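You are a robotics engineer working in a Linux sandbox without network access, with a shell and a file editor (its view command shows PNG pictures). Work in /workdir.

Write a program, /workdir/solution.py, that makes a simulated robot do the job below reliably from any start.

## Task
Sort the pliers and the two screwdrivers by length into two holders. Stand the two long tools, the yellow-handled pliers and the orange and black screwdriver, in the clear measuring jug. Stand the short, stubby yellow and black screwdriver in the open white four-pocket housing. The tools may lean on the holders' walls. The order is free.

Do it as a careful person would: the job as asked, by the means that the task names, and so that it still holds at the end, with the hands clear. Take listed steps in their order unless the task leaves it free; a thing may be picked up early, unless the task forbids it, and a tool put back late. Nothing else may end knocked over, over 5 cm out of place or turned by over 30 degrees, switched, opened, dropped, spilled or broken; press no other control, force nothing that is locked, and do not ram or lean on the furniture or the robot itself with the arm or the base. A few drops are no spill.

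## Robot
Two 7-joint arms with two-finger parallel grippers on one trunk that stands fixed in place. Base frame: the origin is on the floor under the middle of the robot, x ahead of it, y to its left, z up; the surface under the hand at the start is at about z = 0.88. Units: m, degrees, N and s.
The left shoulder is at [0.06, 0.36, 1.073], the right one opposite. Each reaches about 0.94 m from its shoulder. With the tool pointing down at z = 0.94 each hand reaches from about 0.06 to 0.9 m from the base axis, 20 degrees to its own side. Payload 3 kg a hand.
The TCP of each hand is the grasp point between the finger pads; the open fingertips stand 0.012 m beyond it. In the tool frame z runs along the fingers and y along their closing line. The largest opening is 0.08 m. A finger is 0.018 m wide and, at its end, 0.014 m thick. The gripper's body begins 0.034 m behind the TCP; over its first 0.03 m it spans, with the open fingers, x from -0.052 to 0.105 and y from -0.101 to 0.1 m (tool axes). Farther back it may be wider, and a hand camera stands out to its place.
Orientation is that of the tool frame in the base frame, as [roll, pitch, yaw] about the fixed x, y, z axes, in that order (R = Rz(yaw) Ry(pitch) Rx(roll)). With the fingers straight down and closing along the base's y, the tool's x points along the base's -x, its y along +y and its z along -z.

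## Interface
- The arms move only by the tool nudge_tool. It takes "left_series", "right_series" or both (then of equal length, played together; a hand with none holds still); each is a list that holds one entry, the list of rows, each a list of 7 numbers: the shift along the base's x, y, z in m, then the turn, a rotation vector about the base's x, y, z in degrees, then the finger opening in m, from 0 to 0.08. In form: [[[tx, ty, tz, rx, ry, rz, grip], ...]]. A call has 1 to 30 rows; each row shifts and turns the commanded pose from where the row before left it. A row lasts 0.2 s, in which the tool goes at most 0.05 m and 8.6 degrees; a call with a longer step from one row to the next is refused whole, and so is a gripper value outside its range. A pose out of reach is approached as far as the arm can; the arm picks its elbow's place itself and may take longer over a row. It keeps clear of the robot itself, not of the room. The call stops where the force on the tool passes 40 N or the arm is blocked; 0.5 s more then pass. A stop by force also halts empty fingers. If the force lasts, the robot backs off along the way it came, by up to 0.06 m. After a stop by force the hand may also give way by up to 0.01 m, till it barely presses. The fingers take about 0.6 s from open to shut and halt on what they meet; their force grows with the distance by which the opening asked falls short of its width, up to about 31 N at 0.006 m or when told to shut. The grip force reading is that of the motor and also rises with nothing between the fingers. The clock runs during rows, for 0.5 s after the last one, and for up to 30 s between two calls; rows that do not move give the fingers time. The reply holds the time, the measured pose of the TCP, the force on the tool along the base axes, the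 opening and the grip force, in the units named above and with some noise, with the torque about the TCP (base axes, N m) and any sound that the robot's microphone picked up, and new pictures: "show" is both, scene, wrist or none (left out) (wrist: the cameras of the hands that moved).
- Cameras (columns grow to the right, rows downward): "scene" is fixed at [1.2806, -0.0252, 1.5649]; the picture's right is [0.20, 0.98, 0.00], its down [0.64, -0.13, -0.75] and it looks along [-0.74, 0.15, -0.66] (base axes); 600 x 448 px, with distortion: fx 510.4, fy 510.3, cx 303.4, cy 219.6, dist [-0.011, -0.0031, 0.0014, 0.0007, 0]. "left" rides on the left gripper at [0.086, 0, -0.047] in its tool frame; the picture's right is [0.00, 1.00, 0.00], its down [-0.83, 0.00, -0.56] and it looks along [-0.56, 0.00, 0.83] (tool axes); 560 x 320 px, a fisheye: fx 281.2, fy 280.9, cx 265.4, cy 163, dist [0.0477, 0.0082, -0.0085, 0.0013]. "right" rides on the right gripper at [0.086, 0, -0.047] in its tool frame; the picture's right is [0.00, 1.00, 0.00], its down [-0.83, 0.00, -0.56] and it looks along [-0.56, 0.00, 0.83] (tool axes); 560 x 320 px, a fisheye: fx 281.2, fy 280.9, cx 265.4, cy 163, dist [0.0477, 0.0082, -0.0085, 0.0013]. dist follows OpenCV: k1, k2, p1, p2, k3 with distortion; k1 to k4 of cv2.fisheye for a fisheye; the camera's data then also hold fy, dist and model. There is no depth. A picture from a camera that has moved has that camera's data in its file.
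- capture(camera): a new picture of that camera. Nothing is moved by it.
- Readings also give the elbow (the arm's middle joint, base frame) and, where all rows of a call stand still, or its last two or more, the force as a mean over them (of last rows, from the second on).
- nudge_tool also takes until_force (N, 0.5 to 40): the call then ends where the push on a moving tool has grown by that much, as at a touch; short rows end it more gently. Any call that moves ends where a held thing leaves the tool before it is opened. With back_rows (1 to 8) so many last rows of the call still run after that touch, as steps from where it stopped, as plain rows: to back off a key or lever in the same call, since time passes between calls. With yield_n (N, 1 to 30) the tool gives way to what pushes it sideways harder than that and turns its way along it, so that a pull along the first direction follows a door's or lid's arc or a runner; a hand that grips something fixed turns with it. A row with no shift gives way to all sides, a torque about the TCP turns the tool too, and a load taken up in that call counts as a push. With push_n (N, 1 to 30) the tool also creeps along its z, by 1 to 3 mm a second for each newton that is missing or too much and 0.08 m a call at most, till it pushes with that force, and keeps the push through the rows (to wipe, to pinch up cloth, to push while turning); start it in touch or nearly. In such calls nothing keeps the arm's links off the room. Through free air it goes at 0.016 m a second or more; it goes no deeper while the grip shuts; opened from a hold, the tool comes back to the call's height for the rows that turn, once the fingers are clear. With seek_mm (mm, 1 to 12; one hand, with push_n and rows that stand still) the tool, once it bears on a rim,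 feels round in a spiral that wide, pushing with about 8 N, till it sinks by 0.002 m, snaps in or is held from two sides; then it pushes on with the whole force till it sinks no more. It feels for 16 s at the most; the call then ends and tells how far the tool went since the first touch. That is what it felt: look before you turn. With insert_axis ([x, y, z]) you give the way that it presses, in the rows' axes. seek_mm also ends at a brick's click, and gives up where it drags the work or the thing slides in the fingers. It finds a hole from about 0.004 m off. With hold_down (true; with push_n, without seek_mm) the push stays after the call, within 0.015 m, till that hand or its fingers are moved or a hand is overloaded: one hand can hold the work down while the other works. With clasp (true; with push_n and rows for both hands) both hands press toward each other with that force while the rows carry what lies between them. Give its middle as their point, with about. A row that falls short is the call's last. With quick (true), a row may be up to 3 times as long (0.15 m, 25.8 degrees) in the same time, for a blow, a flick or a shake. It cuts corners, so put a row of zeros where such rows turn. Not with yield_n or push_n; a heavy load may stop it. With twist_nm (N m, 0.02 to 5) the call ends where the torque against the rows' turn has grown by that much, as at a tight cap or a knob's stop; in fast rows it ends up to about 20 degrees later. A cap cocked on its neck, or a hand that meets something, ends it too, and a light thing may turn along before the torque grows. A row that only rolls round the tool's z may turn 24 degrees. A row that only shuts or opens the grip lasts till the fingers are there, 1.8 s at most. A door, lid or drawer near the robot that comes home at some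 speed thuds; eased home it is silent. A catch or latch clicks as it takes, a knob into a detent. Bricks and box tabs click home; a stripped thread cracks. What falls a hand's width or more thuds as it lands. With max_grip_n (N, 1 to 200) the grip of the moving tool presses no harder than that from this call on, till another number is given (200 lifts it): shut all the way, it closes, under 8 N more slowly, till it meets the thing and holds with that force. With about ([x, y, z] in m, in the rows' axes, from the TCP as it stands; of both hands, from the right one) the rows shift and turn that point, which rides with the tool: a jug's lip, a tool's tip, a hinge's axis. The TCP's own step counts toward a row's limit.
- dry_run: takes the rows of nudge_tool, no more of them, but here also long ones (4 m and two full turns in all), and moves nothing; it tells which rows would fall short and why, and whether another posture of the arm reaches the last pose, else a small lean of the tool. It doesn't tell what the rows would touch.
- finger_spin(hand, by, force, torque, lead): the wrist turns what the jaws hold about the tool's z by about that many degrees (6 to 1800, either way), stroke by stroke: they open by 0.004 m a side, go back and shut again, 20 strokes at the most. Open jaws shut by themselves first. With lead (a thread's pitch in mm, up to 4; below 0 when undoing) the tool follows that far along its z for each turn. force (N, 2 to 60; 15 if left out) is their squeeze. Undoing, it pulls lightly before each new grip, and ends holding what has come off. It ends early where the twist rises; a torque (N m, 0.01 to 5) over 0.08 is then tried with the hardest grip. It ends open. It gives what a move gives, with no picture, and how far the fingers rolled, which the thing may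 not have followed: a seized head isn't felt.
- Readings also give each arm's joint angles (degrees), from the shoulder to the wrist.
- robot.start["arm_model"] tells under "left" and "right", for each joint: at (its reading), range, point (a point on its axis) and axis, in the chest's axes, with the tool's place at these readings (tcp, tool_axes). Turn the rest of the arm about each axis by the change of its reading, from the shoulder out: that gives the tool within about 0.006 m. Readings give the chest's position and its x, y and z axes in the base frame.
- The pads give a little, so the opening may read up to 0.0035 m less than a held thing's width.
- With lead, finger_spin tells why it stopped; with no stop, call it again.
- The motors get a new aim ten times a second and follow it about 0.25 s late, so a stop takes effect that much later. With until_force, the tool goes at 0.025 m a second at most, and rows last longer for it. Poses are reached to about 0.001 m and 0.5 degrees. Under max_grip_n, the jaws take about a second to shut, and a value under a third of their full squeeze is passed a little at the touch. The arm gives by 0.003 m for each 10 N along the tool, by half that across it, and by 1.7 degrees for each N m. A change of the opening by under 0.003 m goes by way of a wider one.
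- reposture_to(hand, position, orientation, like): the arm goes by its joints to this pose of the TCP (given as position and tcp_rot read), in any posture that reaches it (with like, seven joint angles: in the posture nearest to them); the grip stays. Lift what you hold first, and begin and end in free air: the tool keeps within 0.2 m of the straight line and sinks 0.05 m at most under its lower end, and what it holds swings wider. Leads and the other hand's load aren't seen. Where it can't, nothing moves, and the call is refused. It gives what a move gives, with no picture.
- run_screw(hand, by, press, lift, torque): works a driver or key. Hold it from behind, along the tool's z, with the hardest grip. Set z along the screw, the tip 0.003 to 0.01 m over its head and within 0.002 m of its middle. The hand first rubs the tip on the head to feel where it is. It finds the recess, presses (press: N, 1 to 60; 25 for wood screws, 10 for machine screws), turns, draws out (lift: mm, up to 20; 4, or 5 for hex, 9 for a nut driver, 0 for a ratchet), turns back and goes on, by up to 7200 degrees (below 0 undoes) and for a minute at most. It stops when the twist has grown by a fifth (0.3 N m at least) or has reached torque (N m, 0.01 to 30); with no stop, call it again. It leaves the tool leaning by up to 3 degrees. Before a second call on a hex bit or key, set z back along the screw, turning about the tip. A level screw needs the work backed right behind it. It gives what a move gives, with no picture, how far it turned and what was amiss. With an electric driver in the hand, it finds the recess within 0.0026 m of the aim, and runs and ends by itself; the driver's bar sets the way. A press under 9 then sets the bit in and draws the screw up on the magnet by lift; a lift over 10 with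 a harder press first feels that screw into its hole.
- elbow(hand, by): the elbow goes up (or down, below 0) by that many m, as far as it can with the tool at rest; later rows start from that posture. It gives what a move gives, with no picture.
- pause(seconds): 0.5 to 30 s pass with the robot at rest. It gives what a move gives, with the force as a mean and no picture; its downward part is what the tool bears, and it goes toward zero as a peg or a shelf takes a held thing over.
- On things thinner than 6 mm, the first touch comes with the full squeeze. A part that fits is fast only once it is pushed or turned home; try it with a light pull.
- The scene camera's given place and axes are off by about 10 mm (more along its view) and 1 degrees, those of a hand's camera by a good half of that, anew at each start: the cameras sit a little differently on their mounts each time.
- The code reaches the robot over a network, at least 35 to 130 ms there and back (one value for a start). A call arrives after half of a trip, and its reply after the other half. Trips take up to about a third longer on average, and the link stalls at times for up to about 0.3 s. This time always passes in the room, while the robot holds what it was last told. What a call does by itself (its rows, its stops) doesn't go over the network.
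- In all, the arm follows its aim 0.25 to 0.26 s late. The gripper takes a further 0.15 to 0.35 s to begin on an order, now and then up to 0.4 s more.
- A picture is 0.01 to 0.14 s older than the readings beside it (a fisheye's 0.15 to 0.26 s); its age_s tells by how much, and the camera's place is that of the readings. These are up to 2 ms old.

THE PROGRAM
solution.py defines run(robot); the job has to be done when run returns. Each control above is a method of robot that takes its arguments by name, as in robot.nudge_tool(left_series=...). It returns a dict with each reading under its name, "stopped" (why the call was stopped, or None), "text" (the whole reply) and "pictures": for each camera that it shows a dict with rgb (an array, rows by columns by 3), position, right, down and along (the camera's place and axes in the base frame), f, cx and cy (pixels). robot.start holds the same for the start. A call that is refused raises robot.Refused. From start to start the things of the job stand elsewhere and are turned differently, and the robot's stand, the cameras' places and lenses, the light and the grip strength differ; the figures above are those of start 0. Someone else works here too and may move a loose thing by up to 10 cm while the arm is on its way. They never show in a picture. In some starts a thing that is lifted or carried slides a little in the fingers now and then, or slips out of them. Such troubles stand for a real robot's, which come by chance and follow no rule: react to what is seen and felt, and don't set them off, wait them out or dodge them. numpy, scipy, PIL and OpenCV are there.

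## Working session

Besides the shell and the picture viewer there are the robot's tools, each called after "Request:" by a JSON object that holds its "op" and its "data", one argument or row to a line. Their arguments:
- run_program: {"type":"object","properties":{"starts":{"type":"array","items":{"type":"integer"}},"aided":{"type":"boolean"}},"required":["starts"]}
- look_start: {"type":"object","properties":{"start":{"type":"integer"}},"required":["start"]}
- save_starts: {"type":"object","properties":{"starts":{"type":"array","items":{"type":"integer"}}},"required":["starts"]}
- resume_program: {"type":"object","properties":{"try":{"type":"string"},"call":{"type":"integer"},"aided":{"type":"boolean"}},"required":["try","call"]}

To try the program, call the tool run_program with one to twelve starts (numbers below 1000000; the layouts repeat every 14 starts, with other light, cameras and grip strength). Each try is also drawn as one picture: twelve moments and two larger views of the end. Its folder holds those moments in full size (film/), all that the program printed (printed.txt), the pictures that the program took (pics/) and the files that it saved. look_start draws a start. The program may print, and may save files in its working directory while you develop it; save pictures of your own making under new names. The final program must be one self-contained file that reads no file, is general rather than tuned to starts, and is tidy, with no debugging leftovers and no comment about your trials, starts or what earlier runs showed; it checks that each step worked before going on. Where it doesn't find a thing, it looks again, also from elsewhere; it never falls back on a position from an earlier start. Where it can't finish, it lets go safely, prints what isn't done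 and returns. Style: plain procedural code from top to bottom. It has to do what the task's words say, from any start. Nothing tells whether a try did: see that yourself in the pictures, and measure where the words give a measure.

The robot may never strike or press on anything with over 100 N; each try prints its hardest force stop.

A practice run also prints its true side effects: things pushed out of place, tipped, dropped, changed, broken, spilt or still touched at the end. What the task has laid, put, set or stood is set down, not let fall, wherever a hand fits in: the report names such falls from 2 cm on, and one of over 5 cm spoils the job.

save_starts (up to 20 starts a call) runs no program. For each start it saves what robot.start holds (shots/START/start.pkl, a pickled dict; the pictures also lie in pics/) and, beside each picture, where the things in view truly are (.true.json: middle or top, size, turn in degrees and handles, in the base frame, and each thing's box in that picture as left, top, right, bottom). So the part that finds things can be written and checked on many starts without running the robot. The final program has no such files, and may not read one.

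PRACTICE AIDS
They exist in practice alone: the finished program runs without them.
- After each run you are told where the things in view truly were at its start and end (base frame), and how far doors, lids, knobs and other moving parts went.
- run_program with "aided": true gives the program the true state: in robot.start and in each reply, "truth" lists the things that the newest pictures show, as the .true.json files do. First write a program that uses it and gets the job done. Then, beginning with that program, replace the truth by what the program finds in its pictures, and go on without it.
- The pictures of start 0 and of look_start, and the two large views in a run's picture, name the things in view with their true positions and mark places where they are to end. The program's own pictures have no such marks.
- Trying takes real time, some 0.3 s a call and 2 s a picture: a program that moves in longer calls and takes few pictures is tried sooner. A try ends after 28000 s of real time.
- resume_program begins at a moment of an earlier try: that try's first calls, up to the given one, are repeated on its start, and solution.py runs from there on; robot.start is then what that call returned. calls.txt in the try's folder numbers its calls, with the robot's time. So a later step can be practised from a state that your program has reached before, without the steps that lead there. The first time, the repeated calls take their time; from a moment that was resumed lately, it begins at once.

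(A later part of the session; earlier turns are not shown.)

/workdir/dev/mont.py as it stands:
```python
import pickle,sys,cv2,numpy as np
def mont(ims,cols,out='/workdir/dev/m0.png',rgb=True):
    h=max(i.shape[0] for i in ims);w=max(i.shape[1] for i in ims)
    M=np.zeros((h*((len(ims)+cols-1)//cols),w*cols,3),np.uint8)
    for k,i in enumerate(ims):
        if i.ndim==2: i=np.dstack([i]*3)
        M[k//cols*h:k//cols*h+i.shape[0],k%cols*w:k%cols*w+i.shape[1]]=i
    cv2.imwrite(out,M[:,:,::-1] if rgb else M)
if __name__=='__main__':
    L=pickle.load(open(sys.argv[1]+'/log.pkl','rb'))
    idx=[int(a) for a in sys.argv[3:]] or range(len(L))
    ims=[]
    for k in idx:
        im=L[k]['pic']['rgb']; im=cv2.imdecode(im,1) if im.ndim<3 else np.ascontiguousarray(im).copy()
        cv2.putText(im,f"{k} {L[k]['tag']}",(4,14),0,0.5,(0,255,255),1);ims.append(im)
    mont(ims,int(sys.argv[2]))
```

Request:
{"op": "run_program", "data": {
  "starts": [100,101,102,103,104,105,106,107,108,109,110,111]
}}

```text
start 100: the program ran to its end; ended at 344 s after 218 calls; force stops 0; side effects: none; picture: runs/028_start100/film.png
truly, at the start (base frame, m): pliers middle [0.688, -0.216, 0.888], turned -114.0 degrees; jug top [0.82, 0.1, 0.884], turned 90.0 degrees; cross screwdriver middle [0.61, 0.308, 0.895], turned 104.0 degrees; stubby screwdriver middle [0.663, 0.149, 0.896], turned -17.0 degrees; housing top [0.915, -0.06, 0.884], turned -167.0 degrees; knurled terminal nut middle [0.915, -0.24, 0.946], turned -94.0 degrees; knurled terminal nut middle [0.854, 0.25, 0.946], turned -87.0 degrees; knurled terminal nut middle [0.846, 0.39, 0.946], turned -87.0 degrees; battery module middle [0.85, 0.32, 0.913], turned -87.0 degrees; measuring jug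 middle [0.82, 0.115, 0.952], turned 90.0 degrees; module housing middle [0.915, -0.06, 0.905], turned -167.0 degrees; battery module middle [0.91, -0.31, 0.913], turned -94.0 degrees; knurled terminal nut middle [0.905, -0.379, 0.946], turned -94.0 degrees
truly, at the end (base frame, m): pliers middle [0.801, 0.101, 0.965], turned -12.0 degrees; jug top [0.819, 0.099, 0.884], turned 90.0 degrees; cross screwdriver middle [0.807, 0.129, 0.983], turned -49.0 degrees; stubby screwdriver middle [0.834, -0.101, 0.931], turned 117.0 degrees; housing top [0.913, -0.061, 0.884], turned -166.0 degrees
truly, parts that move: test button slides from 0 (shut) to 3 (open) mm: -0 at the start, -0 to -0 on the way, -0 at the end; reset button slides from 0 (shut) to 3 (open) mm: -0 at the start, -0 to -0 on the way, -0 at the end; emergency stop button slides from 0 (shut) to 8 (open) mm: 0 at the start, 0 to 0 on the way, 0 at the end; probe switch turns from 0 (shut) to 90 (open) degrees: 0 at the start, 0 to 0 on the way, 0 at the end; test range dial turns from 0 (shut) to 90 (open) degrees: 0 at the start, 0 to 0 on the way, 0 at the end; tester power switch turns from 0 (shut) to 90 (open) degrees: 90 at the start, 90 to 90 on the way, 90 at the end; right clamp arm turns from 0 (shut) to 85 (open) degrees: 0 at the start, 0 to 0 on the way, 0 at the end; air shut-off valve turns from 0 (shut) to 90 (open) degrees: 90 at the start, 90 to 90 on the way, 90 at the end
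Done: stand the stubby screwdriver in the housing.
Done: stand the pliers in the jug.
Done: stand the long screwdriver in the jug.

start 101: the program ran to its end; ended at 390 s after 236 calls; force stops 0; side effects: none; picture: runs/028_start101/film.png
truly, at the start (base frame, m): pliers middle [0.666, -0.25, 0.888], turned 145.0 degrees; cross screwdriver middle [0.674, 0.38, 0.895], turned -10.0 degrees; stubby screwdriver middle [0.644, 0.157, 0.896], turned 19.0 degrees; housing top [0.829, 0.032, 0.884], turned 177.0 degrees; knurled terminal nut middle [0.854, 0.35, 0.946], turned -87.0 degrees; knurled terminal nut middle [0.846, 0.49, 0.946], turned -87.0 degrees; battery module middle [0.85, 0.42, 0.913], turned -87.0 degrees; module housing middle [0.829, 0.032, 0.905], turned 177.0 degrees; knurled terminal nut middle [0.915, -0.14, 0.946], turned -94.0 degrees
truly, at the end (base frame, m): pliers middle [0.938, 0.212, 0.967], turned -50.0 degrees; jug top [0.936, 0.189, 0.884], turned 154.0 degrees; cross screwdriver middle [0.908, 0.205, 0.981], turned 23.0 degrees; stubby screwdriver middle [0.742, 0.021, 0.926], turned 68.0 degrees; housing top [0.828, 0.032, 0.884], turned 178.0 degrees
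truly, parts that move: emergency stop button slides from 0 (shut) to 8 (open) mm: 0 at the start, 0 to 0 on the way, 0 at the end; reset button slides from 0 (shut) to 3 (open) mm: -0 at the start, -0 to -0 on the way, -0 at the end; test button slides from 0 (shut) to 3 (open) mm: -0 at the start, -0 to -0 on the way, -0 at the end; probe switch turns from 0 (shut) to 90 (open) degrees: 0 at the start, 0 to 0 on the way, 0 at the end; test range dial turns from 0 (shut) to 90 (open) degrees: 0 at the start, 0 to 0 on the way, 0 at the end; right clamp arm turns from 0 (shut) to 85 (open) degrees: 0 at the start, 0 to 0 on the way, 0 at the end; sprung test pins slides from 0 (shut) to 8 (open) mm: -0 at the start, -0 to -0 on the way, -0 at the end; air shut-off valve turns from 0 (shut) to 90 (open) degrees: 90 at the start, 90 to 90 on the way, 90 at the end
Done: stand the stubby screwdriver in the housing.
Done: stand the pliers in the jug.
Done: stand the long screwdriver in the jug.

start 102: the program ran to its end; ended at 422 s after 261 calls; force stops 0; side effects: none; picture: runs/028_start102/film.png
truly, at the start (base frame, m): pliers middle [0.618, -0.169, 0.888], turned 90.0 degrees; jug top [0.765, 0.124, 0.884], turned 42.0 degrees; cross screwdriver middle [0.577, 0.367, 0.895], turned -24.0 degrees; stubby screwdriver middle [0.566, 0.041, 0.896], turned 176.0 degrees; housing top [0.735, -0.104, 0.884], turned -72.0 degrees; module housing middle [0.735, -0.104, 0.905], turned -72.0 degrees; knurled terminal nut middle [0.855, -0.279, 0.946], turned -94.0 degrees; knurled terminal nut middle [0.865, -0.14, 0.946], turned -94.0 degrees; battery module middle [0.86, -0.21, 0.913], turned -94.0 degrees; measuring jug middle [0.776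, 0.134, 0.952], turned 42.0 degrees; knurled terminal nut middle [0.804, 0.35, 0.946], turned -87.0 degrees; sponge middle [0.8, -0.425, 0.896]; battery module middle [0.8, 0.42, 0.913], turned -87.0 degrees; knurled terminal nut middle [0.796, 0.49, 0.946], turned -87.0 degrees
truly, at the end (base frame, m): pliers middle [0.743, 0.126, 0.965], turned 43.0 degrees; jug top [0.764, 0.123, 0.884], turned 43.0 degrees; cross screwdriver middle [0.758, 0.106, 0.98], turned 86.0 degrees; stubby screwdriver middle [0.724, -0.02, 0.929], turned -143.0 degrees; housing top [0.735, -0.104, 0.884], turned -72.0 degrees
truly, parts that move: emergency stop button slides from 0 (shut) to 8 (open) mm: 0 at the start, 0 to 0 on the way, 0 at the end; reset button slides from 0 (shut) to 3 (open) mm: -0 at the start, -0 to -0 on the way, -0 at the end; test button slides from 0 (shut) to 3 (open) mm: -0 at the start, -0 to -0 on the way, -0 at the end; probe switch turns from 0 (shut) to 90 (open) degrees: 0 at the start, 0 to 0 on the way, 0 at the end; test range dial turns from 0 (shut) to 90 (open) degrees: 0 at the start, 0 to 0 on the way, 0 at the end; tester power switch turns from 0 (shut) to 90 (open) degrees: 90 at the start, 90 to 90 on the way, 90 at the end; right clamp arm turns from 0 (shut) to 85 (open) degrees: 0 at the start, 0 to 0 on the way, 0 at the end; air shut-off valve turns from 0 (shut) to 90 (open) degrees: 90 at the start, 90 to 90 on the way, 90 at the end
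Shifted in the fingers: the pliers.
Done: stand the stubby screwdriver in the housing.
Not done: stand the pliers in the jug.
Done: stand the long screwdriver in the jug.

start 103: the program ran to its end; ended at 522 s after 324 calls; force stops 0; side effects: none; picture: runs/028_start103/film.png
truly, at the start (base frame, m): pliers middle [0.508, -0.065, 0.888], turned -130.0 degrees; jug top [0.678, 0.129, 0.884], turned -4.0 degrees; cross screwdriver middle [0.545, 0.419, 0.895], turned -8.0 degrees; stubby screwdriver middle [0.468, 0.146, 0.896], turned -12.0 degrees; housing top [0.755, -0.005, 0.884], turned -176.0 degrees; knurled terminal nut middle [0.815, -0.19, 0.946], turned -94.0 degrees; knurled terminal nut middle [0.805, -0.33, 0.946], turned -94.0 degrees; battery module middle [0.81, -0.26, 0.913], turned -94.0 degrees; knurled terminal nut middle [0.754, 0.3, 0.946], turned -87.0 degrees; knurled terminal nut middle [0.746, 0.44, 0.946], turned -87.0 degrees; module housing middle [0.755, -0.005, 0.905], turned -176.0 degrees; measuring jug middle [0.693, 0.128, 0.952], turned -4.0 degrees; battery module middle [0.75, 0.37, 0.913], turned -87.0 degrees; sponge middle [0.75, -0.475, 0.896]
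truly, at the end (base frame, m): pliers middle [0.699, 0.117, 0.967], turned 121.0 degrees; jug top [0.678, 0.129, 0.884], turned -4.0 degrees; cross screwdriver middle [0.686, 0.101, 0.984], turned 128.0 degrees; stubby screwdriver middle [0.667, 0.007, 0.932], turned -87.0 degrees; housing top [0.754, -0.005, 0.884], turned -176.0 degrees
truly, parts that move: emergency stop button slides from 0 (shut) to 8 (open) mm: 0 at the start, 0 to 0 on the way, 0 at the end; test button slides from 0 (shut) to 3 (open) mm: -0 at the start, -0 to -0 on the way, -0 at the end; reset button slides from 0 (shut) to 3 (open) mm: -0 at the start, -0 to -0 on the way, -0 at the end; probe switch turns from 0 (shut) to 90 (open) degrees: 0 at the start, 0 to 0 on the way, 0 at the end; test range dial turns from 0 (shut) to 90 (open) degrees: 0 at the start, 0 to 0 on the way, 0 at the end; tester power switch turns from 0 (shut) to 90 (open) degrees: 90 at the start, 90 to 90 on the way, 90 at the end; charge start button slides from 0 (shut) to 3 (open) mm: -0 at the start, -0 to -0 on the way, -0 at the end; test probe slides from 0 (shut) to 35 (open) mm: -0 at the start, -0 to -0 on the way, -0 at the end
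Not seen where expected: the stubby screwdriver.
The fingers did not get down to the long screwdriver.
Done: stand the stubby screwdriver in the housing.
Done: stand the pliers in the jug.
Done: stand the long screwdriver in the jug.

start 104: the program ran to its end; ended at 287 s after 177 calls; force stops 0; side effects: none; picture: runs/028_start104/film.png
truly, at the start (base frame, m): pliers middle [0.578, -0.327, 0.888], turned 132.0 degrees; jug top [0.79, 0.108, 0.884], turned -42.0 degrees; cross screwdriver middle [0.58, 0.28, 0.895], turned 53.0 degrees; stubby screwdriver middle [0.512, -0.059, 0.896], turned 63.0 degrees; housing top [0.731, -0.113, 0.884], turned 170.0 degrees; knurled terminal nut middle [0.804, 0.25, 0.946], turned -87.0 degrees; knurled terminal nut middle [0.796, 0.39, 0.946], turned -87.0 degrees; battery module middle [0.8, 0.32, 0.913], turned -87.0 degrees; measuring jug middle [0.801, 0.098, 0.952], turned -42.0 degrees; module housing middle [0.731, -0.113, 0.905], turned 170.0 degrees; knurled terminal nut middle [0.865, -0.24, 0.946], turned -94.0 degrees; knurled terminal nut middle [0.855, -0.379, 0.946], turned -94.0 degrees; battery module middle [0.86, -0.31, 0.913], turned -94.0 degrees; test range dial middle [0.97, 0.295, 0.93], turned to 0.0 degrees (shut 0.0, open 90.0); probe switch middle [0.97, 0.215, 0.93], turned to 0.0 degrees (shut 0.0, open 90.0); tester power switch middle [0.97, 0.375, 0.93], turned to 90.0 degrees (shut 0.0, open 90.0)
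truly, at the end (base frame, m): pliers middle [0.77, 0.114, 0.965], turned 14.0 degrees; jug top [0.79, 0.108, 0.884], turned -42.0 degrees; cross screwdriver middle [0.799, 0.122, 0.974], turned -180.0 degrees; stubby screwdriver middle [0.639, -0.118, 0.931], turned 93.0 degrees; housing top [0.729, -0.113, 0.884], turned 170.0 degrees
truly, parts that move: test range dial turns from 0 (shut) to 90 (open) degrees: 0 at the start, 0 to 0 on the way, 0 at the end; probe switch turns from 0 (shut) to 90 (open) degrees: 0 at the start, 0 to 0 on the way, 0 at the end; tester power switch turns from 0 (shut) to 90 (open) degrees: 90 at the start, 90 to 90 on the way, 90 at the end; emergency stop button slides from 0 (shut) to 8 (open) mm: 0 at the start, 0 to 0 on the way, 0 at the end; test button slides from 0 (shut) to 3 (open) mm: -0 at the start, -0 to -0 on the way, -0 at the end; reset button slides from 0 (shut) to 3 (open) mm: -0 at the start, -0 to -0 on the way, -0 at the end; air shut-off valve turns from 0 (shut) to 90 (open) degrees: 90 at the start, 90 to 90 on the way, 90 at the end; air pressure knob turns from 0 (shut) to 270 (open) degrees: 225 at the start, 225 to 225 on the way, 225 at the end
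Done: stand the stubby screwdriver in the housing.
Done: stand the pliers in the jug.
Done: stand the long screwdriver in the jug.

start 105: the program ran to its end; ended at 659 s after 379 calls; force stops 0; side effects: none; picture: runs/028_start105/film.png
truly, at the start (base frame, m): pliers middle [0.647, -0.256, 0.888], turned 138.0 degrees; jug top [0.778, 0.143, 0.884], turned -113.0 degrees; cross screwdriver middle [0.598, 0.326, 0.895], turned -102.0 degrees; stubby screwdriver middle [0.482, 0.088, 0.896], turned 111.0 degrees; housing top [0.811, -0.057, 0.884], turned 11.0 degrees; knurled terminal nut middle [0.754, 0.3, 0.946], turned -87.0 degrees; knurled terminal nut middle [0.815, -0.19, 0.946], turned -94.0 degrees; knurled terminal nut middle [0.805, -0.33, 0.946], turned -94.0 degrees; knurled terminal nut middle [0.746, 0.44, 0.946], turned -87.0 degrees; battery module middle [0.81, -0.26, 0.913], turned -94.0 degrees; battery module middle [0.75, 0.37, 0.913], turned -87.0 degrees; measuring jug middle [0.772, 0.13, 0.952], turned -113.0 degrees; sponge middle [0.75, -0.475, 0.896]; module housing middle [0.811, -0.057, 0.905], turned 11.0 degrees
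truly, at the end (base frame, m): pliers middle [0.786, 0.155, 0.966], turned -100.0 degrees; jug top [0.778, 0.143, 0.884], turned -113.0 degrees; cross screwdriver middle [0.767, 0.14, 0.972], turned 72.0 degrees; stubby screwdriver middle [0.731, -0.088, 0.932], turned 64.0 degrees; housing top [0.809, -0.058, 0.884], turned 11.0 degrees
truly, parts that move: emergency stop button slides from 0 (shut) to 8 (open) mm: 0 at the start, 0 to 0 on the way, 0 at the end; test button slides from 0 (shut) to 3 (open) mm: -0 at the start, -0 to -0 on the way, -0 at the end; reset button slides from 0 (shut) to 3 (open) mm: -0 at the start, -0 to -0 on the way, -0 at the end; probe switch turns from 0 (shut) to 90 (open) degrees: 0 at the start, 0 to 0 on the way, 0 at the end; test range dial turns from 0 (shut) to 90 (open) degrees: 0 at the start, 0 to 0 on the way, 0 at the end; tester power switch turns from 0 (shut) to 90 (open) degrees: 90 at the start, 90 to 90 on the way, 90 at the end; charge start button slides from 0 (shut) to 3 (open) mm: -0 at the start, -0 to -0 on the way, -0 at the end; sprung test pins slides from 0 (shut) to 8 (open) mm: -0 at the start, -0 to -0 on the way, -0 at the end
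Slipped out of the left hand: the stubby screwdriver.
Slipped out of the left hand: the stubby screwdriver.
Slipped out of the left hand: the long screwdriver.
Done: stand the stubby screwdriver in the housing.
Done: stand the pliers in the jug.
Done: stand the long screwdriver in the jug.

start 106: the program ran to its end; ended at 437 s after 266 calls; force stops 0; side effects: none; picture: runs/028_start106/film.png
truly, at the start (base frame, m): pliers middle [0.66, -0.362, 0.888], turned -134.0 degrees; jug top [0.72, 0.092, 0.884], turned 107.0 degrees; cross screwdriver middle [0.57, 0.288, 0.895], turned 0.0 degrees; stubby screwdriver middle [0.566, -0.013, 0.896], turned -150.0 degrees; housing top [0.847, -0.108, 0.884], turned -14.0 degrees; measuring jug middle [0.716, 0.106, 0.952], turned 107.0 degrees; knurled terminal nut middle [0.804, 0.25, 0.946], turned -87.0 degrees; knurled terminal nut middle [0.796, 0.39, 0.946], turned -87.0 degrees; battery module middle [0.8, 0.32, 0.913], turned -87.0 degrees; knurled terminal nut middle [0.865, -0.24, 0.946], turned -94.0 degrees; knurled terminal nut middle [0.855, -0.38, 0.946], turned -94.0 degrees; battery module middle [0.86, -0.31, 0.913], turned -94.0 degrees; module housing middle [0.847, -0.108, 0.905], turned -14.0 degrees; sponge middle [0.8, -0.525, 0.896]
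truly, at the end (base frame, m): pliers middle [0.731, 0.108, 0.966], turned -105.0 degrees; jug top [0.721, 0.091, 0.884], turned 108.0 degrees; cross screwdriver middle [0.691, 0.095, 0.982], turned -2.0 degrees; stubby screwdriver middle [0.776, -0.076, 0.926], turned -65.0 degrees; housing top [0.847, -0.108, 0.884], turned -14.0 degrees
truly, parts that move: emergency stop button slides from 0 (shut) to 8 (open) mm: 0 at the start, 0 to 0 on the way, 0 at the end; test button slides from 0 (shut) to 3 (open) mm: -0 at the start, -0 to -0 on the way, -0 at the end; reset button slides from 0 (shut) to 3 (open) mm: -0 at the start, -0 to -0 on the way, -0 at the end; probe switch turns from 0 (shut) to 90 (open) degrees: 0 at the start, 0 to 0 on the way, 0 at the end; test range dial turns from 0 (shut) to 90 (open) degrees: 0 at the start, 0 to 0 on the way, 0 at the end; tester power switch turns from 0 (shut) to 90 (open) degrees: 90 at the start, 90 to 90 on the way, 90 at the end; air shut-off valve turns from 0 (shut) to 90 (open) degrees: 90 at the start, 90 to 90 on the way, 90 at the end; charge start button slides from 0 (shut) to 3 (open) mm: -0 at the start, -0 to -0 on the way, -0 at the end
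Not seen where expected: the stubby screwdriver.
Done: stand the stubby screwdriver in the housing.
Done: stand the pliers in the jug.
Done: stand the long screwdriver in the jug.

start 107: the program ran to its end; ended at 469 s after 273 calls; force stops 0; side effects: none; picture: runs/028_start107/film.png
truly, at the start (base frame, m): pliers middle [0.602, -0.236, 0.888], turned 7.0 degrees; jug top [0.839, 0.152, 0.884], turned 92.0 degrees; cross screwdriver middle [0.474, 0.242, 0.895], turned 77.0 degrees; stubby screwdriver middle [0.502, -0.07, 0.896], turned 47.0 degrees; housing top [0.739, -0.04, 0.884], turned -152.0 degrees; knurled terminal nut middle [0.754, 0.3, 0.946], turned -87.0 degrees; battery module middle [0.75, 0.37, 0.913], turned -87.0 degrees; measuring jug middle [0.839, 0.167, 0.952], turned 92.0 degrees; knurled terminal nut middle [0.746, 0.44, 0.946], turned -87.0 degrees; reset button middle [0.968, 0.287, 1.044], slid to -0.0 (shut 0.0, open 0.003); emergency stop button middle [0.99, 0.23, 1.07], slid to 0.0 (shut 0.0, open 0.008); probe switch middle [0.92, 0.265, 0.93], turned to 0.0 degrees (shut 0.0, open 90.0); test button middle [0.926, 0.207, 0.93], slid to -0.0 (shut 0.0, open 0.003); test range dial middle [0.92, 0.345, 0.93], turned to 0.0 degrees (shut 0.0, open 90.0); knurled terminal nut middle [0.815, -0.19, 0.946], turned -94.0 degrees; module housing middle [0.739, -0.04, 0.905], turned -152.0 degrees
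truly, at the end (base frame, m): pliers middle [0.853, 0.172, 0.967], turned -163.0 degrees; jug top [0.839, 0.152, 0.884], turned 92.0 degrees; cross screwdriver middle [0.819, 0.133, 0.985], turned 42.0 degrees; stubby screwdriver middle [0.674, -0.075, 0.921], turned 97.0 degrees; housing top [0.739, -0.04, 0.884], turned -152.0 degrees
truly, parts that move: reset button slides from 0 (shut) to 3 (open) mm: -0 at the start, -0 to -0 on the way, -0 at the end; emergency stop button slides from 0 (shut) to 8 (open) mm: 0 at the start, 0 to 0 on the way, 0 at the end; probe switch turns from 0 (shut) to 90 (open) degrees: 0 at the start, 0 to 0 on the way, 0 at the end; test button slides from 0 (shut) to 3 (open) mm: -0 at the start, -0 to -0 on the way, -0 at the end; test range dial turns from 0 (shut) to 90 (open) degrees: 0 at the start, 0 to 0 on the way, 0 at the end; tester power switch turns from 0 (shut) to 90 (open) degrees: 90 at the start, 90 to 90 on the way, 90 at the end; air shut-off valve turns from 0 (shut) to 90 (open) degrees: 90 at the start, 90 to 90 on the way, 90 at the end; charge start button slides from 0 (shut) to 3 (open) mm: -0 at the start, -0 to -0 on the way, -0 at the end
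Slipped out of the left hand: the stubby screwdriver.
Done: stand the stubby screwdriver in the housing.
Done: stand the pliers in the jug.
Done: stand the long screwdriver in the jug.

start 108: the program ran to its end; ended at 570 s after 345 calls; force stops 0; side effects: none; picture: runs/028_start108/film.png
truly, at the start (base frame, m): pliers middle [0.561, -0.111, 0.888], turned -60.0 degrees; jug top [0.641, 0.124, 0.884], turned -84.0 degrees; cross screwdriver middle [0.589, 0.338, 0.895], turned 146.0 degrees; stubby screwdriver middle [0.492, 0.118, 0.896], turned -115.0 degrees; housing top [0.85, 0.072, 0.884], turned -79.0 degrees; measuring jug middle [0.642, 0.11, 0.952], turned -84.0 degrees; knurled terminal nut middle [0.754, 0.3, 0.946], turned -87.0 degrees; battery module middle [0.75, 0.37, 0.913], turned -87.0 degrees; knurled terminal nut middle [0.746, 0.44, 0.946], turned -87.0 degrees; knurled terminal nut middle [0.815, -0.19, 0.946], turned -94.0 degrees; probe switch middle [0.92, 0.265, 0.93], turned to 0.0 degrees (shut 0.0, open 90.0); test range dial middle [0.92, 0.345, 0.93], turned to 0.0 degrees (shut 0.0, open 90.0); reset button middle [0.968, 0.287, 1.044], slid to -0.0 (shut 0.0, open 0.003); test button middle [0.926, 0.207, 0.93], slid to -0.0 (shut 0.0, open 0.003); battery module middle [0.81, -0.26, 0.913], turned -94.0 degrees; knurled terminal nut middle [0.805, -0.33, 0.946], turned -94.0 degrees
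truly, at the end (base frame, m): pliers middle [0.659, 0.139, 0.967], turned -136.0 degrees; jug top [0.641, 0.124, 0.884], turned -84.0 degrees; cross screwdriver middle [0.624, 0.111, 0.981], turned 74.0 degrees; stubby screwdriver middle [0.863, 0.002, 0.914], turned 43.0 degrees; housing top [0.85, 0.07, 0.884], turned -79.0 degrees
truly, parts that move: probe switch turns from 0 (shut) to 90 (open) degrees: 0 at the start, 0 to 0 on the way, 0 at the end; test range dial turns from 0 (shut) to 90 (open) degrees: 0 at the start, 0 to 0 on the way, 0 at the end; reset button slides from 0 (shut) to 3 (open) mm: -0 at the start, -0 to -0 on the way, -0 at the end; test button slides from 0 (shut) to 3 (open) mm: -0 at the start, -0 to -0 on the way, -0 at the end; emergency stop button slides from 0 (shut) to 8 (open) mm: 0 at the start, 0 to 0 on the way, 0 at the end; tester power switch turns from 0 (shut) to 90 (open) degrees: 90 at the start, 90 to 90 on the way, 90 at the end; charge start button slides from 0 (shut) to 3 (open) mm: -0 at the start, -0 to -0 on the way, -0 at the end; test probe slides from 0 (shut) to 35 (open) mm: -0 at the start, -0 to -0 on the way, -0 at the end
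Slipped out of the left hand: the long screwdriver.
Slipped out of the left hand: the long screwdriver.
Done: stand the stubby screwdriver in the housing.
Done: stand the pliers in the jug.
Done: stand the long screwdriver in the jug.

start 109: the program ran to its end; ended at 499 s after 300 calls; force stops 0; side effects: none; picture: runs/028_start109/film.png
truly, at the start (base frame, m): pliers middle [0.613, -0.321, 0.888], turned 7.0 degrees; jug top [0.77, 0.15, 0.884], turned 90.0 degrees; cross screwdriver middle [0.554, 0.278, 0.895], turned 106.0 degrees; stubby screwdriver middle [0.573, -0.026, 0.896], turned 62.0 degrees; housing top [0.745, -0.025, 0.884], turned -156.0 degrees; measuring jug middle [0.77, 0.165, 0.952], turned 90.0 degrees; knurled terminal nut middle [0.804, 0.3, 0.946], turned -87.0 degrees; battery module middle [0.8, 0.37, 0.913], turned -87.0 degrees; knurled terminal nut middle [0.855, -0.33, 0.946], turned -94.0 degrees; knurled terminal nut middle [0.796, 0.44, 0.946], turned -87.0 degrees; module housing middle [0.745, -0.025, 0.905], turned -156.0 degrees; knurled terminal nut middle [0.865, -0.19, 0.946], turned -94.0 degrees; battery module middle [0.86, -0.26, 0.913], turned -94.0 degrees; sponge middle [0.8, -0.475, 0.896]
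truly, at the end (base frame, m): pliers middle [0.757, 0.155, 0.963], turned -9.0 degrees; jug top [0.768, 0.149, 0.884], turned 89.0 degrees; cross screwdriver middle [0.74, 0.144, 0.984], turned 23.0 degrees; stubby screwdriver middle [0.674, -0.054, 0.921], turned 101.0 degrees; housing top [0.745, -0.025, 0.884], turned -156.0 degrees
truly, parts that move: test button slides from 0 (shut) to 3 (open) mm: -0 at the start, -0 to -0 on the way, -0 at the end; emergency stop button slides from 0 (shut) to 8 (open) mm: 0 at the start, 0 to 0 on the way, 0 at the end; reset button slides from 0 (shut) to 3 (open) mm: -0 at the start, -0 to -0 on the way, -0 at the end; probe switch turns from 0 (shut) to 90 (open) degrees: 0 at the start, 0 to 0 on the way, 0 at the end; test range dial turns from 0 (shut) to 90 (open) degrees: 0 at the start, 0 to 0 on the way, 0 at the end; tester power switch turns from 0 (shut) to 90 (open) degrees: 90 at the start, 90 to 90 on the way, 90 at the end; right clamp arm turns from 0 (shut) to 85 (open) degrees: 0 at the start, 0 to 0 on the way, 0 at the end; charge start button slides from 0 (shut) to 3 (open) mm: -0 at the start, -0 to -0 on the way, -0 at the end
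Not seen where expected: the stubby screwdriver.
Done: stand the stubby screwdriver in the housing.
Not done: stand the pliers in the jug.
Done: stand the long screwdriver in the jug.

start 110: the program ran to its end; ended at 322 s after 197 calls; force stops 0; side effects: none; picture: runs/028_start110/film.png
truly, at the start (base frame, m): pliers middle [0.68, -0.234, 0.888], turned 172.0 degrees; jug top [0.81, 0.178, 0.884], turned 3.0 degrees; cross screwdriver middle [0.549, 0.184, 0.895], turned -148.0 degrees; stubby screwdriver middle [0.59, 0.049, 0.896], turned -41.0 degrees; housing top [0.732, -0.033, 0.884], turned 74.0 degrees; knurled terminal nut middle [0.804, 0.35, 0.946], turned -87.0 degrees; measuring jug middle [0.825, 0.179, 0.952], turned 3.0 degrees; battery module middle [0.8, 0.42, 0.913], turned -87.0 degrees; module housing middle [0.732, -0.033, 0.905], turned 74.0 degrees; knurled terminal nut middle [0.796, 0.49, 0.946], turned -87.0 degrees; knurled terminal nut middle [0.865, -0.14, 0.946], turned -94.0 degrees; knurled terminal nut middle [0.855, -0.279, 0.946], turned -94.0 degrees; battery module middle [0.86, -0.21, 0.913], turned -94.0 degrees; reset button middle [1.018, 0.337, 1.044], slid to -0.0 (shut 0.0, open 0.003); probe switch middle [0.97, 0.315, 0.93], turned to 0.0 degrees (shut 0.0, open 90.0); test button middle [0.976, 0.257, 0.93], slid to -0.0 (shut 0.0, open 0.003)
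truly, at the end (base frame, m): pliers middle [0.831, 0.191, 0.967], turned 172.0 degrees; jug top [0.81, 0.179, 0.884], turned 3.0 degrees; cross screwdriver middle [0.808, 0.189, 0.975], turned -135.0 degrees; stubby screwdriver middle [0.689, -0.112, 0.931], turned -10.0 degrees; housing top [0.732, -0.033, 0.884], turned 74.0 degrees
truly, parts that move: reset button slides from 0 (shut) to 3 (open) mm: -0 at the start, -0 to -0 on the way, -0 at the end; probe switch turns from 0 (shut) to 90 (open) degrees: 0 at the start, 0 to 0 on the way, 0 at the end; test button slides from 0 (shut) to 3 (open) mm: -0 at the start, -0 to -0 on the way, -0 at the end; emergency stop button slides from 0 (shut) to 8 (open) mm: 0 at the start, 0 to 0 on the way, 0 at the end; test range dial turns from 0 (shut) to 90 (open) degrees: 0 at the start, 0 to 0 on the way, 0 at the end; tester power switch turns from 0 (shut) to 90 (open) degrees: 90 at the start, 90 to 90 on the way, 90 at the end; right clamp arm turns from 0 (shut) to 85 (open) degrees: 0 at the start, 0 to 0 on the way, 0 at the end; sprung test pins slides from 0 (shut) to 8 (open) mm: -0 at the start, -0 to -0 on the way, -0 at the end
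Done: stand the stubby screwdriver in the housing.
Done: stand the pliers in the jug.
Done: stand the long screwdriver in the jug.

start 111: the program ran to its end; ended at 1507 s after 814 calls; force stops 0; side effects: none; picture: runs/028_start111/film.png
truly, at the start (base frame, m): pliers middle [0.648, -0.144, 0.888], turned 79.0 degrees; jug top [0.889, 0.148, 0.884], turned -14.0 degrees; cross screwdriver middle [0.646, 0.358, 0.895], turned -101.0 degrees; stubby screwdriver middle [0.604, 0.182, 0.896], turned 48.0 degrees; housing top [0.75, -0.07, 0.884], turned 90.0 degrees; module housing middle [0.75, -0.07, 0.905], turned 90.0 degrees; knurled terminal nut middle [0.865, -0.19, 0.946], turned -94.0 degrees; knurled terminal nut middle [0.804, 0.3, 0.946], turned -87.0 degrees; battery module middle [0.86, -0.26, 0.913], turned -94.0 degrees; knurled terminal nut middle [0.855, -0.329, 0.946], turned -94.0 degrees; battery module middle [0.8, 0.37, 0.913], turned -87.0 degrees; knurled terminal nut middle [0.796, 0.44, 0.946], turned -87.0 degrees
truly, at the end (base frame, m): pliers middle [0.87, 0.16, 0.961], turned 12.0 degrees; jug top [0.887, 0.148, 0.884], turned -14.0 degrees; cross screwdriver middle [0.865, 0.142, 0.975], turned -13.0 degrees; stubby screwdriver middle [0.752, 0.005, 0.92], turned -167.0 degrees; housing top [0.753, -0.071, 0.884], turned 89.0 degrees
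truly, parts that move: test button slides from 0 (shut) to 3 (open) mm: -0 at the start, -0 to -0 on the way, -0 at the end; emergency stop button slides from 0 (shut) to 8 (open) mm: 0 at the start, 0 to 0 on the way, 0 at the end; reset button slides from 0 (shut) to 3 (open) mm: -0 at the start, -0 to -0 on the way, -0 at the end; probe switch turns from 0 (shut) to 90 (open) degrees: 0 at the start, 0 to 0 on the way, 0 at the end; test range dial turns from 0 (shut) to 90 (open) degrees: 0 at the start, 0 to 0 on the way, 0 at the end; tester power switch turns from 0 (shut) to 90 (open) degrees: 90 at the start, 90 to 90 on the way, 90 at the end; right clamp arm turns from 0 (shut) to 85 (open) degrees: 0 at the start, 0 to 0 on the way, 0 at the end; air shut-off valve turns from 0 (shut) to 90 (open) degrees: 90 at the start, 90 to 90 on the way, 90 at the end
Not seen where expected: the stubby screwdriver.
No hand can take the pliers from there.
No hand can take the pliers from there.
No hand can take the pliers from there.
No hand can take the pliers from there.
No hand can take the pliers from there.
No hand can take the pliers from there.
Done: stand the stubby screwdriver in the housing.
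Not done: stand the pliers in the jug.
Done: stand the long screwdriver in the jug.
```

```bash
cd /workdir && python3 dev/br.py 28; for s in 102 109 111; do echo $s; grep "survey pliers\|standing pliers" runs/028_start$s/trace.txt | cut -c1-130; done; for s in 107 108 109 111; do echo $s; grep "y stubby\|standing stubby\|leant\|stance stubby\|held stubby" runs/028_start$s/trace.txt | cut -c1-170 | sed 's/screwdriver //' | head -9; done
```

```text
100 (L2) 343.8s:  || 
101 (L3) 389.8s:  || w0.34 w0.38 p62:surv-long 0.54
102 (L4) 421.7s: c92p29 Shifted in the fingers: the pliers. ; c261p88 Not done: stand the pliers in the jug. || p62:surv-plie 0.50 p75:surv-plie 0.46 p88:surv-plie 0.52
103 (L5) 522.0s: c44p15 Not seen where expected: the stubby. ; c203p58 The fingers did not get down to the long. || w0.38 p98:surv-plie 0.61
104 (L6) 286.9s:  || 
105 (L7) 658.4s: c47p15 Slipped out of the left hand: the stubby. ; c96p30 Slipped out of the left hand: the stubby. ; c96p30 SHORT left (0.01006 0.9401) (24 20.3 12.9 124. ; c260p73 Slipped out of the left hand: the long. || p113:surv-plie 0.57
106 (L8) 437.1s: c46p15 Not seen where expected: the stubby. || 
107 (L9) 468.5s: c46p15 Slipped out of the left hand: the stubby. ; c46p15 SHORT left (0.0008425 0.3734) (0.4 27.8 49.6 1 || 
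108 (L10) 569.9s: c177p53 Slipped out of the left hand: the long. ; c177p53 SHORT left (0.0005 0) (-1.7 13.9 6.3 123.8 -2. ; c246p71 Slipped out of the left hand: the long. || 
109 (L11) 499.0s: c44p15 Not seen where expected: the stubby. ; c300p103 Not done: stand the pliers in the jug. || p77:surv-plie 0.39 p90:surv-plie 0.37 p103:surv-plie 0.43
110 (L12) 321.4s:  || w0.34
111 (L13) 1507.2s: c44p15 Not seen where expected: the stubby. ; c347p109 No hand can take the pliers from there. ; c348p109 push pliers (left [ ; c419p135 No hand can take the pliers from there. ; c419p135 push pliers False ; c513p174 No hand can take the pliers from there. ; c514p174 push pliers (left [ ; c586p200 No hand can take the pliers from there. ; c586p200 push pliers False ; c648p226 No hand can take the pliers from there. ; c649p226 push pliers (left [ ; c720p252 No hand can take the pliers from there. ; c720p252 push pliers None ; c814p291 Not done: stand the pliers in the jug. || w0.38 w0.34 p64:hold-jug 0.21/8 p83:surv-plie 0.42 p96:surv-plie 0.44 p122:surv-plie 0.48 p148:surv-plie 0.48 p161:surv-plie 0.51 p187:surv-plie 0.51 p213:surv-plie 0.49 p239:surv-plie 0.54 p265:surv-plie 0.51 p278:surv-plie 0.53
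102
  53.5 c35 p13 survey pliers 1.049 [0.6097 -0.2546 0.8880 yaw 90.1 inc -0.0 sp 0.1]
 162.7 c105 p35 standing pliers 0.8321 [0.7417 0.0897 1.0458 yaw 64.4 inc 69.2 sp 7.4] True
 307.0 c199 p62 survey pliers 0.5032 [0.7119 0.1314 1.0480 yaw -38.6 inc 71.5]
 366.6 c230 p75 survey pliers 0.4566 [0.7049 0.0928 1.0446 yaw 29.9 inc 68.2]
 421.7 c261 p88 survey pliers 0.5249 [0.7450 0.0869 1.0444 yaw 70.0 inc 68.0 sp 8.3]
109
  52.9 c35 p13 survey pliers 1.015 [0.5275 -0.3233 0.8880 yaw 7.1 inc -0.0 sp 0.2]
 129.7 c78 p28 survey pliers 1.043 [0.5272 -0.3236 0.8880 yaw 6.9 inc -0.0 sp 0.2]
 276.1 c168 p53 standing pliers 0.9266 [0.7262 0.1406 1.0433 yaw 6.7 inc 67.1 sp 5.6] True
 383.5 c237 p77 survey pliers 0.3855 [0.7277 0.1441 1.0432 yaw -0.6 inc 66.9 sp 4.5]
 447.2 c269 p90 survey pliers 0.3661 [0.7281 0.1558 1.0394 yaw -15.3 inc 63.9]
 499.0 c300 p103 survey pliers 0.4332 [0.7261 0.1395 1.0381 yaw 10.9 inc 63.0 sp 1.0]
111
  54.1 c35 p13 survey pliers 1.057 [0.6227 -0.2265 0.8880 yaw 78.2 inc -0.0]
 134.1 c78 p28 survey pliers 1.054 [0.6226 -0.2269 0.8880 yaw 78.4 inc -0.0]
 318.5 c191 p56 standing pliers 0.7251 [0.8402 0.1316 1.0388 yaw 24.0 inc 63.4 sp 5.9] True
 465.0 c285 p83 survey pliers 0.4184 [0.8421 0.1301 1.0424 yaw 26.8 inc 66.3 sp 6.1]
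 524.9 c316 p96 survey pliers 0.4393 [0.8432 0.1298 1.0425 yaw 30.6 inc 66.4 sp 6.2]
 576.7 c347 p109 survey pliers 0.6343 [0.7994 0.0022 0.8631 yaw 145.7 inc -59.2 sp 1.3]
 666.6 c388 p122 survey pliers 0.4832 [0.7602 0.0432 0.9632 yaw -74.5 inc 46.3]
 723.6 c419 p135 survey pliers 0.622 [0.7798 -0.0036 0.9084 yaw 134.3 inc -50.7 sp 0.0]
 782.2 c450 p148 survey pliers 0.4786 [0.7819 0.0303 0.8905 yaw -115.6 inc -51.3 sp 0.6]
 843.3 c482 p161 survey pliers 0.5077 [0.7881 -0.0162 0.8987 yaw 130.4 inc -47.2 sp 1.1]
 895.8 c513 p174 survey pliers 0.7037 [0.7901 -0.0004 0.8891 yaw 148.9 inc -57.7 sp 0.3]
 990.6 c555 p187 survey pliers 0.5111 [0.7766 -0.0128 0.9003 yaw 108.3 inc -45.8]
1049.8 c586 p200 survey pliers 0.6649 [0.7811 -0.0001 0.9089 yaw 153.7 inc -57.5]
1112.6 c617 p213 survey pliers 0.4939 [0.7871 0.0013 0.8879 yaw 148.3 inc -62.5]
1173.4 c648 p226 survey pliers 0.6558 [0.7851 -0.0082 0.9016 yaw 136.3 inc -52.1]
1262.0 c689 p239 survey pliers 0.5372 [0.7743 0.0243 0.9113 yaw -105.1 inc -42.0]
1325.6 c720 p252 survey pliers 0.6867 [0.7850 0.0079 0.8980 yaw -179.5 inc -62.9]
1391.8 c752 p265 survey pliers 0.511 [0.7759 -0.0124 0.9023 yaw 108.8 inc -46.4]
1452.8 c783 p278 survey pliers 0.5347 [0.7746 0.0181 0.9162 yaw -131.8 inc -55.6]
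1507.2 c814 p291 survey pliers 0.6805 [0.7952 0.0040 0.8787 yaw 155.1 inc -59.8 sp 0.9]
107
  55.0 c35 p13 survey stubby 1.431 [0.4701 -0.1035 0.8975 yaw 46.9 inc 7.0]
  55.0 c37 p13 way stubby (left (0.018 0 0 45) None)
 140.7 c82 p28 survey stubby 1.115 [0.4638 -0.1104 0.8975 yaw 68.3 inc 7.0]
 140.7 c84 p28 way stubby (left (0.018 0 0 36) None)
 168.3 c94 p30 stance stubby left [0.6736 -0.1014 0.9781 yaw 73.1 inc 82.0] (132.9 -4.481e-11 -46.7) 15
 176.5 c100 p33 held stubby 1.331 [0.6784 -0.0897 1.0423 yaw 131.0 inc 87.6] [0.6778 -0.0891 1.0403 yaw 42.4 inc 89.9] 1.011 0.002321 2.422
 186.6 c107 p36 leant stubby [ 0.0001 -0.0005  0.0002] (0.38 0.49 1.27)
 192.1 c113 p39 standing stubby 0.9934 [0.6788 -0.1091 0.9512 yaw 104.0 inc 45.0] False
 250.9 c149 p52 survey stubby 1.231 [0.6778 -0.1105 0.9566 yaw 91.6 inc 49.8]
108
  53.1 c35 p13 survey stubby 1.332 [0.5116 0.1625 0.8975 yaw -115.3 inc 7.0]
  53.1 c39 p13 way stubby (right (0.024 155 0 25) [0.6503 -0.1093 0.8975 yaw -37.1 inc 7.0])
 109.1 c62 p16 way stubby (right (0.018 0 0 36) None)
 125.7 c71 p18 stance stubby right [0.8438 -0.0188 0.9781 yaw 56.6 inc 82.0] (202.5 -2.906e-11 -46.9) 23
 136.2 c78 p21 held stubby 1.34 [0.8537 -0.0069 1.0394 yaw -158.3 inc 85.8] [0.8509 -0.0081 1.0394 yaw -165.2 inc 89.5] 1.233 0.0001737 3.671
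 146.7 c86 p24 leant stubby [ 0.0011 -0.0007  0.0003] (0.04 0.31 1.89)
 152.0 c92 p27 standing stubby 1.103 [0.8382 -0.0258 0.9494 yaw 49.8 inc 43.5] False
 210.5 c130 p40 survey stubby 0.9771 [0.8338 -0.0187 0.9539 yaw 32.6 inc 47.4]
 346.8 c214 p66 survey stubby 0.9718 [0.8346 -0.0195 0.9515 yaw 34.1 inc 45.3]
109
  52.9 c35 p13 survey stubby 1.49 [0.5504 -0.0678 0.8975 yaw 61.3 inc 7.0]
  52.9 c37 p13 way stubby (left (0.018 0 0 45) None)
 129.7 c78 p28 survey stubby 1.156 [0.4999 -0.0080 0.8975 yaw 42.6 inc 7.0]
 129.7 c80 p28 way stubby (left (0.018 0 0 36) None)
 160.0 c90 p30 stance stubby left [0.6752 -0.0814 0.9781 yaw 69.1 inc 82.0] (132.9 -4.653e-11 -47) 19
 169.4 c97 p33 held stubby 1.331 [0.6786 -0.0676 1.0419 yaw 143.3 inc 89.3] [0.6795 -0.0686 1.0399 yaw -173.5 inc 89.8] 0.9459 0.002738 0.6277
 179.0 c104 p36 leant stubby [0.0001 0.0005 0.0001] (0.03 -0.2 1.81)
 184.7 c110 p39 standing stubby 0.968 [0.6821 -0.0862 0.9520 yaw 115.0 inc 45.7] True
 383.5 c237 p77 survey stubby 1.115 [0.6827 -0.0883 0.9582 yaw 100.4 inc 51.4]
111
  54.1 c35 p13 survey stubby 1.432 [0.5700 0.1459 0.8975 yaw 46.6 inc 7.0]
  54.1 c37 p13 way stubby (left (0.018 0 0 45) None)
 134.1 c78 p28 survey stubby 1.349 [0.6309 0.0776 0.8975 yaw 54.7 inc 7.0]
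 134.1 c82 p28 way stubby (left (0.024 0 -9 0) [0.6569 0.1571 0.8975 yaw 57.6 inc 7.0])
 177.3 c102 p31 way stubby (left (0.018 0 0 36) None)
 194.7 c112 p33 stance stubby left [0.7728 0.0173 0.9781 yaw -135.0 inc 82.0] (160.9 4.661e-11 -46.9) 22
 204.5 c119 p36 held stubby 1.295 [0.7648 0.0055 1.0383 yaw 161.8 inc 86.1] [0.7635 0.0060 1.0398 yaw 179.8 inc 89.8] 0.9193 0.002203 3.722
 215.1 c127 p39 leant stubby [ 0.0001 -0.0003 -0.0003] (0.37 -0.01 1.65)
 220.7 c133 p42 standing stubby 1.026 [0.7829 0.0054 0.9594 yaw 163.4 inc 52.5] True
```

```bash
cd /workdir && cat dev/lab.py; python3 dev/mont.py runs/028_start108 3 19 20 21 22 23 24 25 26 27; python3 -c "
import cv2;i=cv2.imread('/workdir/dev/m0.png');cv2.imwrite('/workdir/dev/m0.png',cv2.resize(i,None,fx=.85,fy=.85,interpolation=cv2.INTER_AREA))"
```

```text
import glob,pickle,sys,time,json,os
import numpy as np,cv2
sys.path.insert(0,'/workdir/dev')
from mont import mont
np.set_printoptions(precision=4,suppress=True,linewidth=170)
for f in sorted(glob.glob('/workdir/src/*.py')): exec(compile(open(f).read(),f,'exec'))
def trace(*a): pass
def load(run,idx=None):
    L=pickle.load(open(f'/workdir/runs/{run}/log.pkl','rb'))
    for k in MOUNT: MOUNT[k]=np.zeros(6)
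    for f in (f'/workdir/dev/mount_{run}.pkl',f'/workdir/runs/{run}/mount.pkl'):
        if os.path.exists(f): MOUNT.update(pickle.load(open(f,'rb')))
    V=[];T={}
    for k,e in enumerate(L):
        if idx is not None and k not in idx: continue
        hands=[]
        if e['pic']['rgb'].ndim<3: e['pic']['rgb']=cv2.imdecode(e['pic']['rgb'],1)
        if 'state' in e:
            STATE.update(e['state']);hands=[(hand_pose(h),STATE[h+'_grip_width']) for h in SIDES]
        v=make_view(e['pic'],e['cam'],hands);v.update({a:e.get(a) for a in('tag','truth','state','world','held')});V.append(v)
        for t in e['truth'] or []:
            n={'cross screwdriver':'long screwdriver'}.get(t['name'],t['name'])
            if n in('battery module','knurled terminal nut'): n+=str(round(t['centre'][1],1))
            T.setdefault(n,t)
    return V,T
RUNS=[f'007_start{s}' for s in range(20,32)]
def overlay(v,name,pose,size=110,zoom=4,layer=None,spread=None):
    tool=TOOLS[name];c,r,lv=tool_stations(tool,0.002);c=c+lv*spread_of(pose);P=pose[0]+c@pose[1].T
    eye=camera_pose(v)[0];ac=unit(np.cross(pose[1][:,0],eye-P));tw=np.cross(ac,pose[1][:,0])
    pts=np.vstack([P+ac*r[:,None],P-ac*r[:,None]])
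    marks=[pose[0]+s*pose[1][:,0]+np.interp(s,c[:len(c)//(2 if name=='pliers' else 1),0],r[:len(c)//(2 if name=='pliers' else 1)])*(np.cos(a)*tw[0]+np.sin(a)*ac[0]) for b in tool['painted']+tool['dark'] for s in b for a in np.linspace(-1.5,1.5,9)]
    u,w=project(v,pts);cu,cw=np.median(u),np.median(w)
    M=np.array([[zoom,0,zoom*(size/2-cu)],[0,zoom,zoom*(size/2-cw)]],float)
    src=v['rgb'] if layer is None else (np.dstack([v[tool['paint']],v['dark'],1-v['clear']])*255).astype(np.uint8)
    im=cv2.warpAffine(np.ascontiguousarray(src),M,(int(size*zoom),)*2,flags=cv2.INTER_CUBIC)
    if layer is None: im=(255*(im/255.)**0.7).astype(np.uint8)
    for Q,col in((pts,(0,255,255)),(np.array(marks),(255,0,255))):
        for a,b in zip(*project(v,Q)):
            if abs(a)<1e4 and abs(b)<1e4: cv2.circle(im,(int(M[0,0]*a+M[0,2]),int(M[1,1]*b+M[1,2])),1,col,-1)
    return im
```

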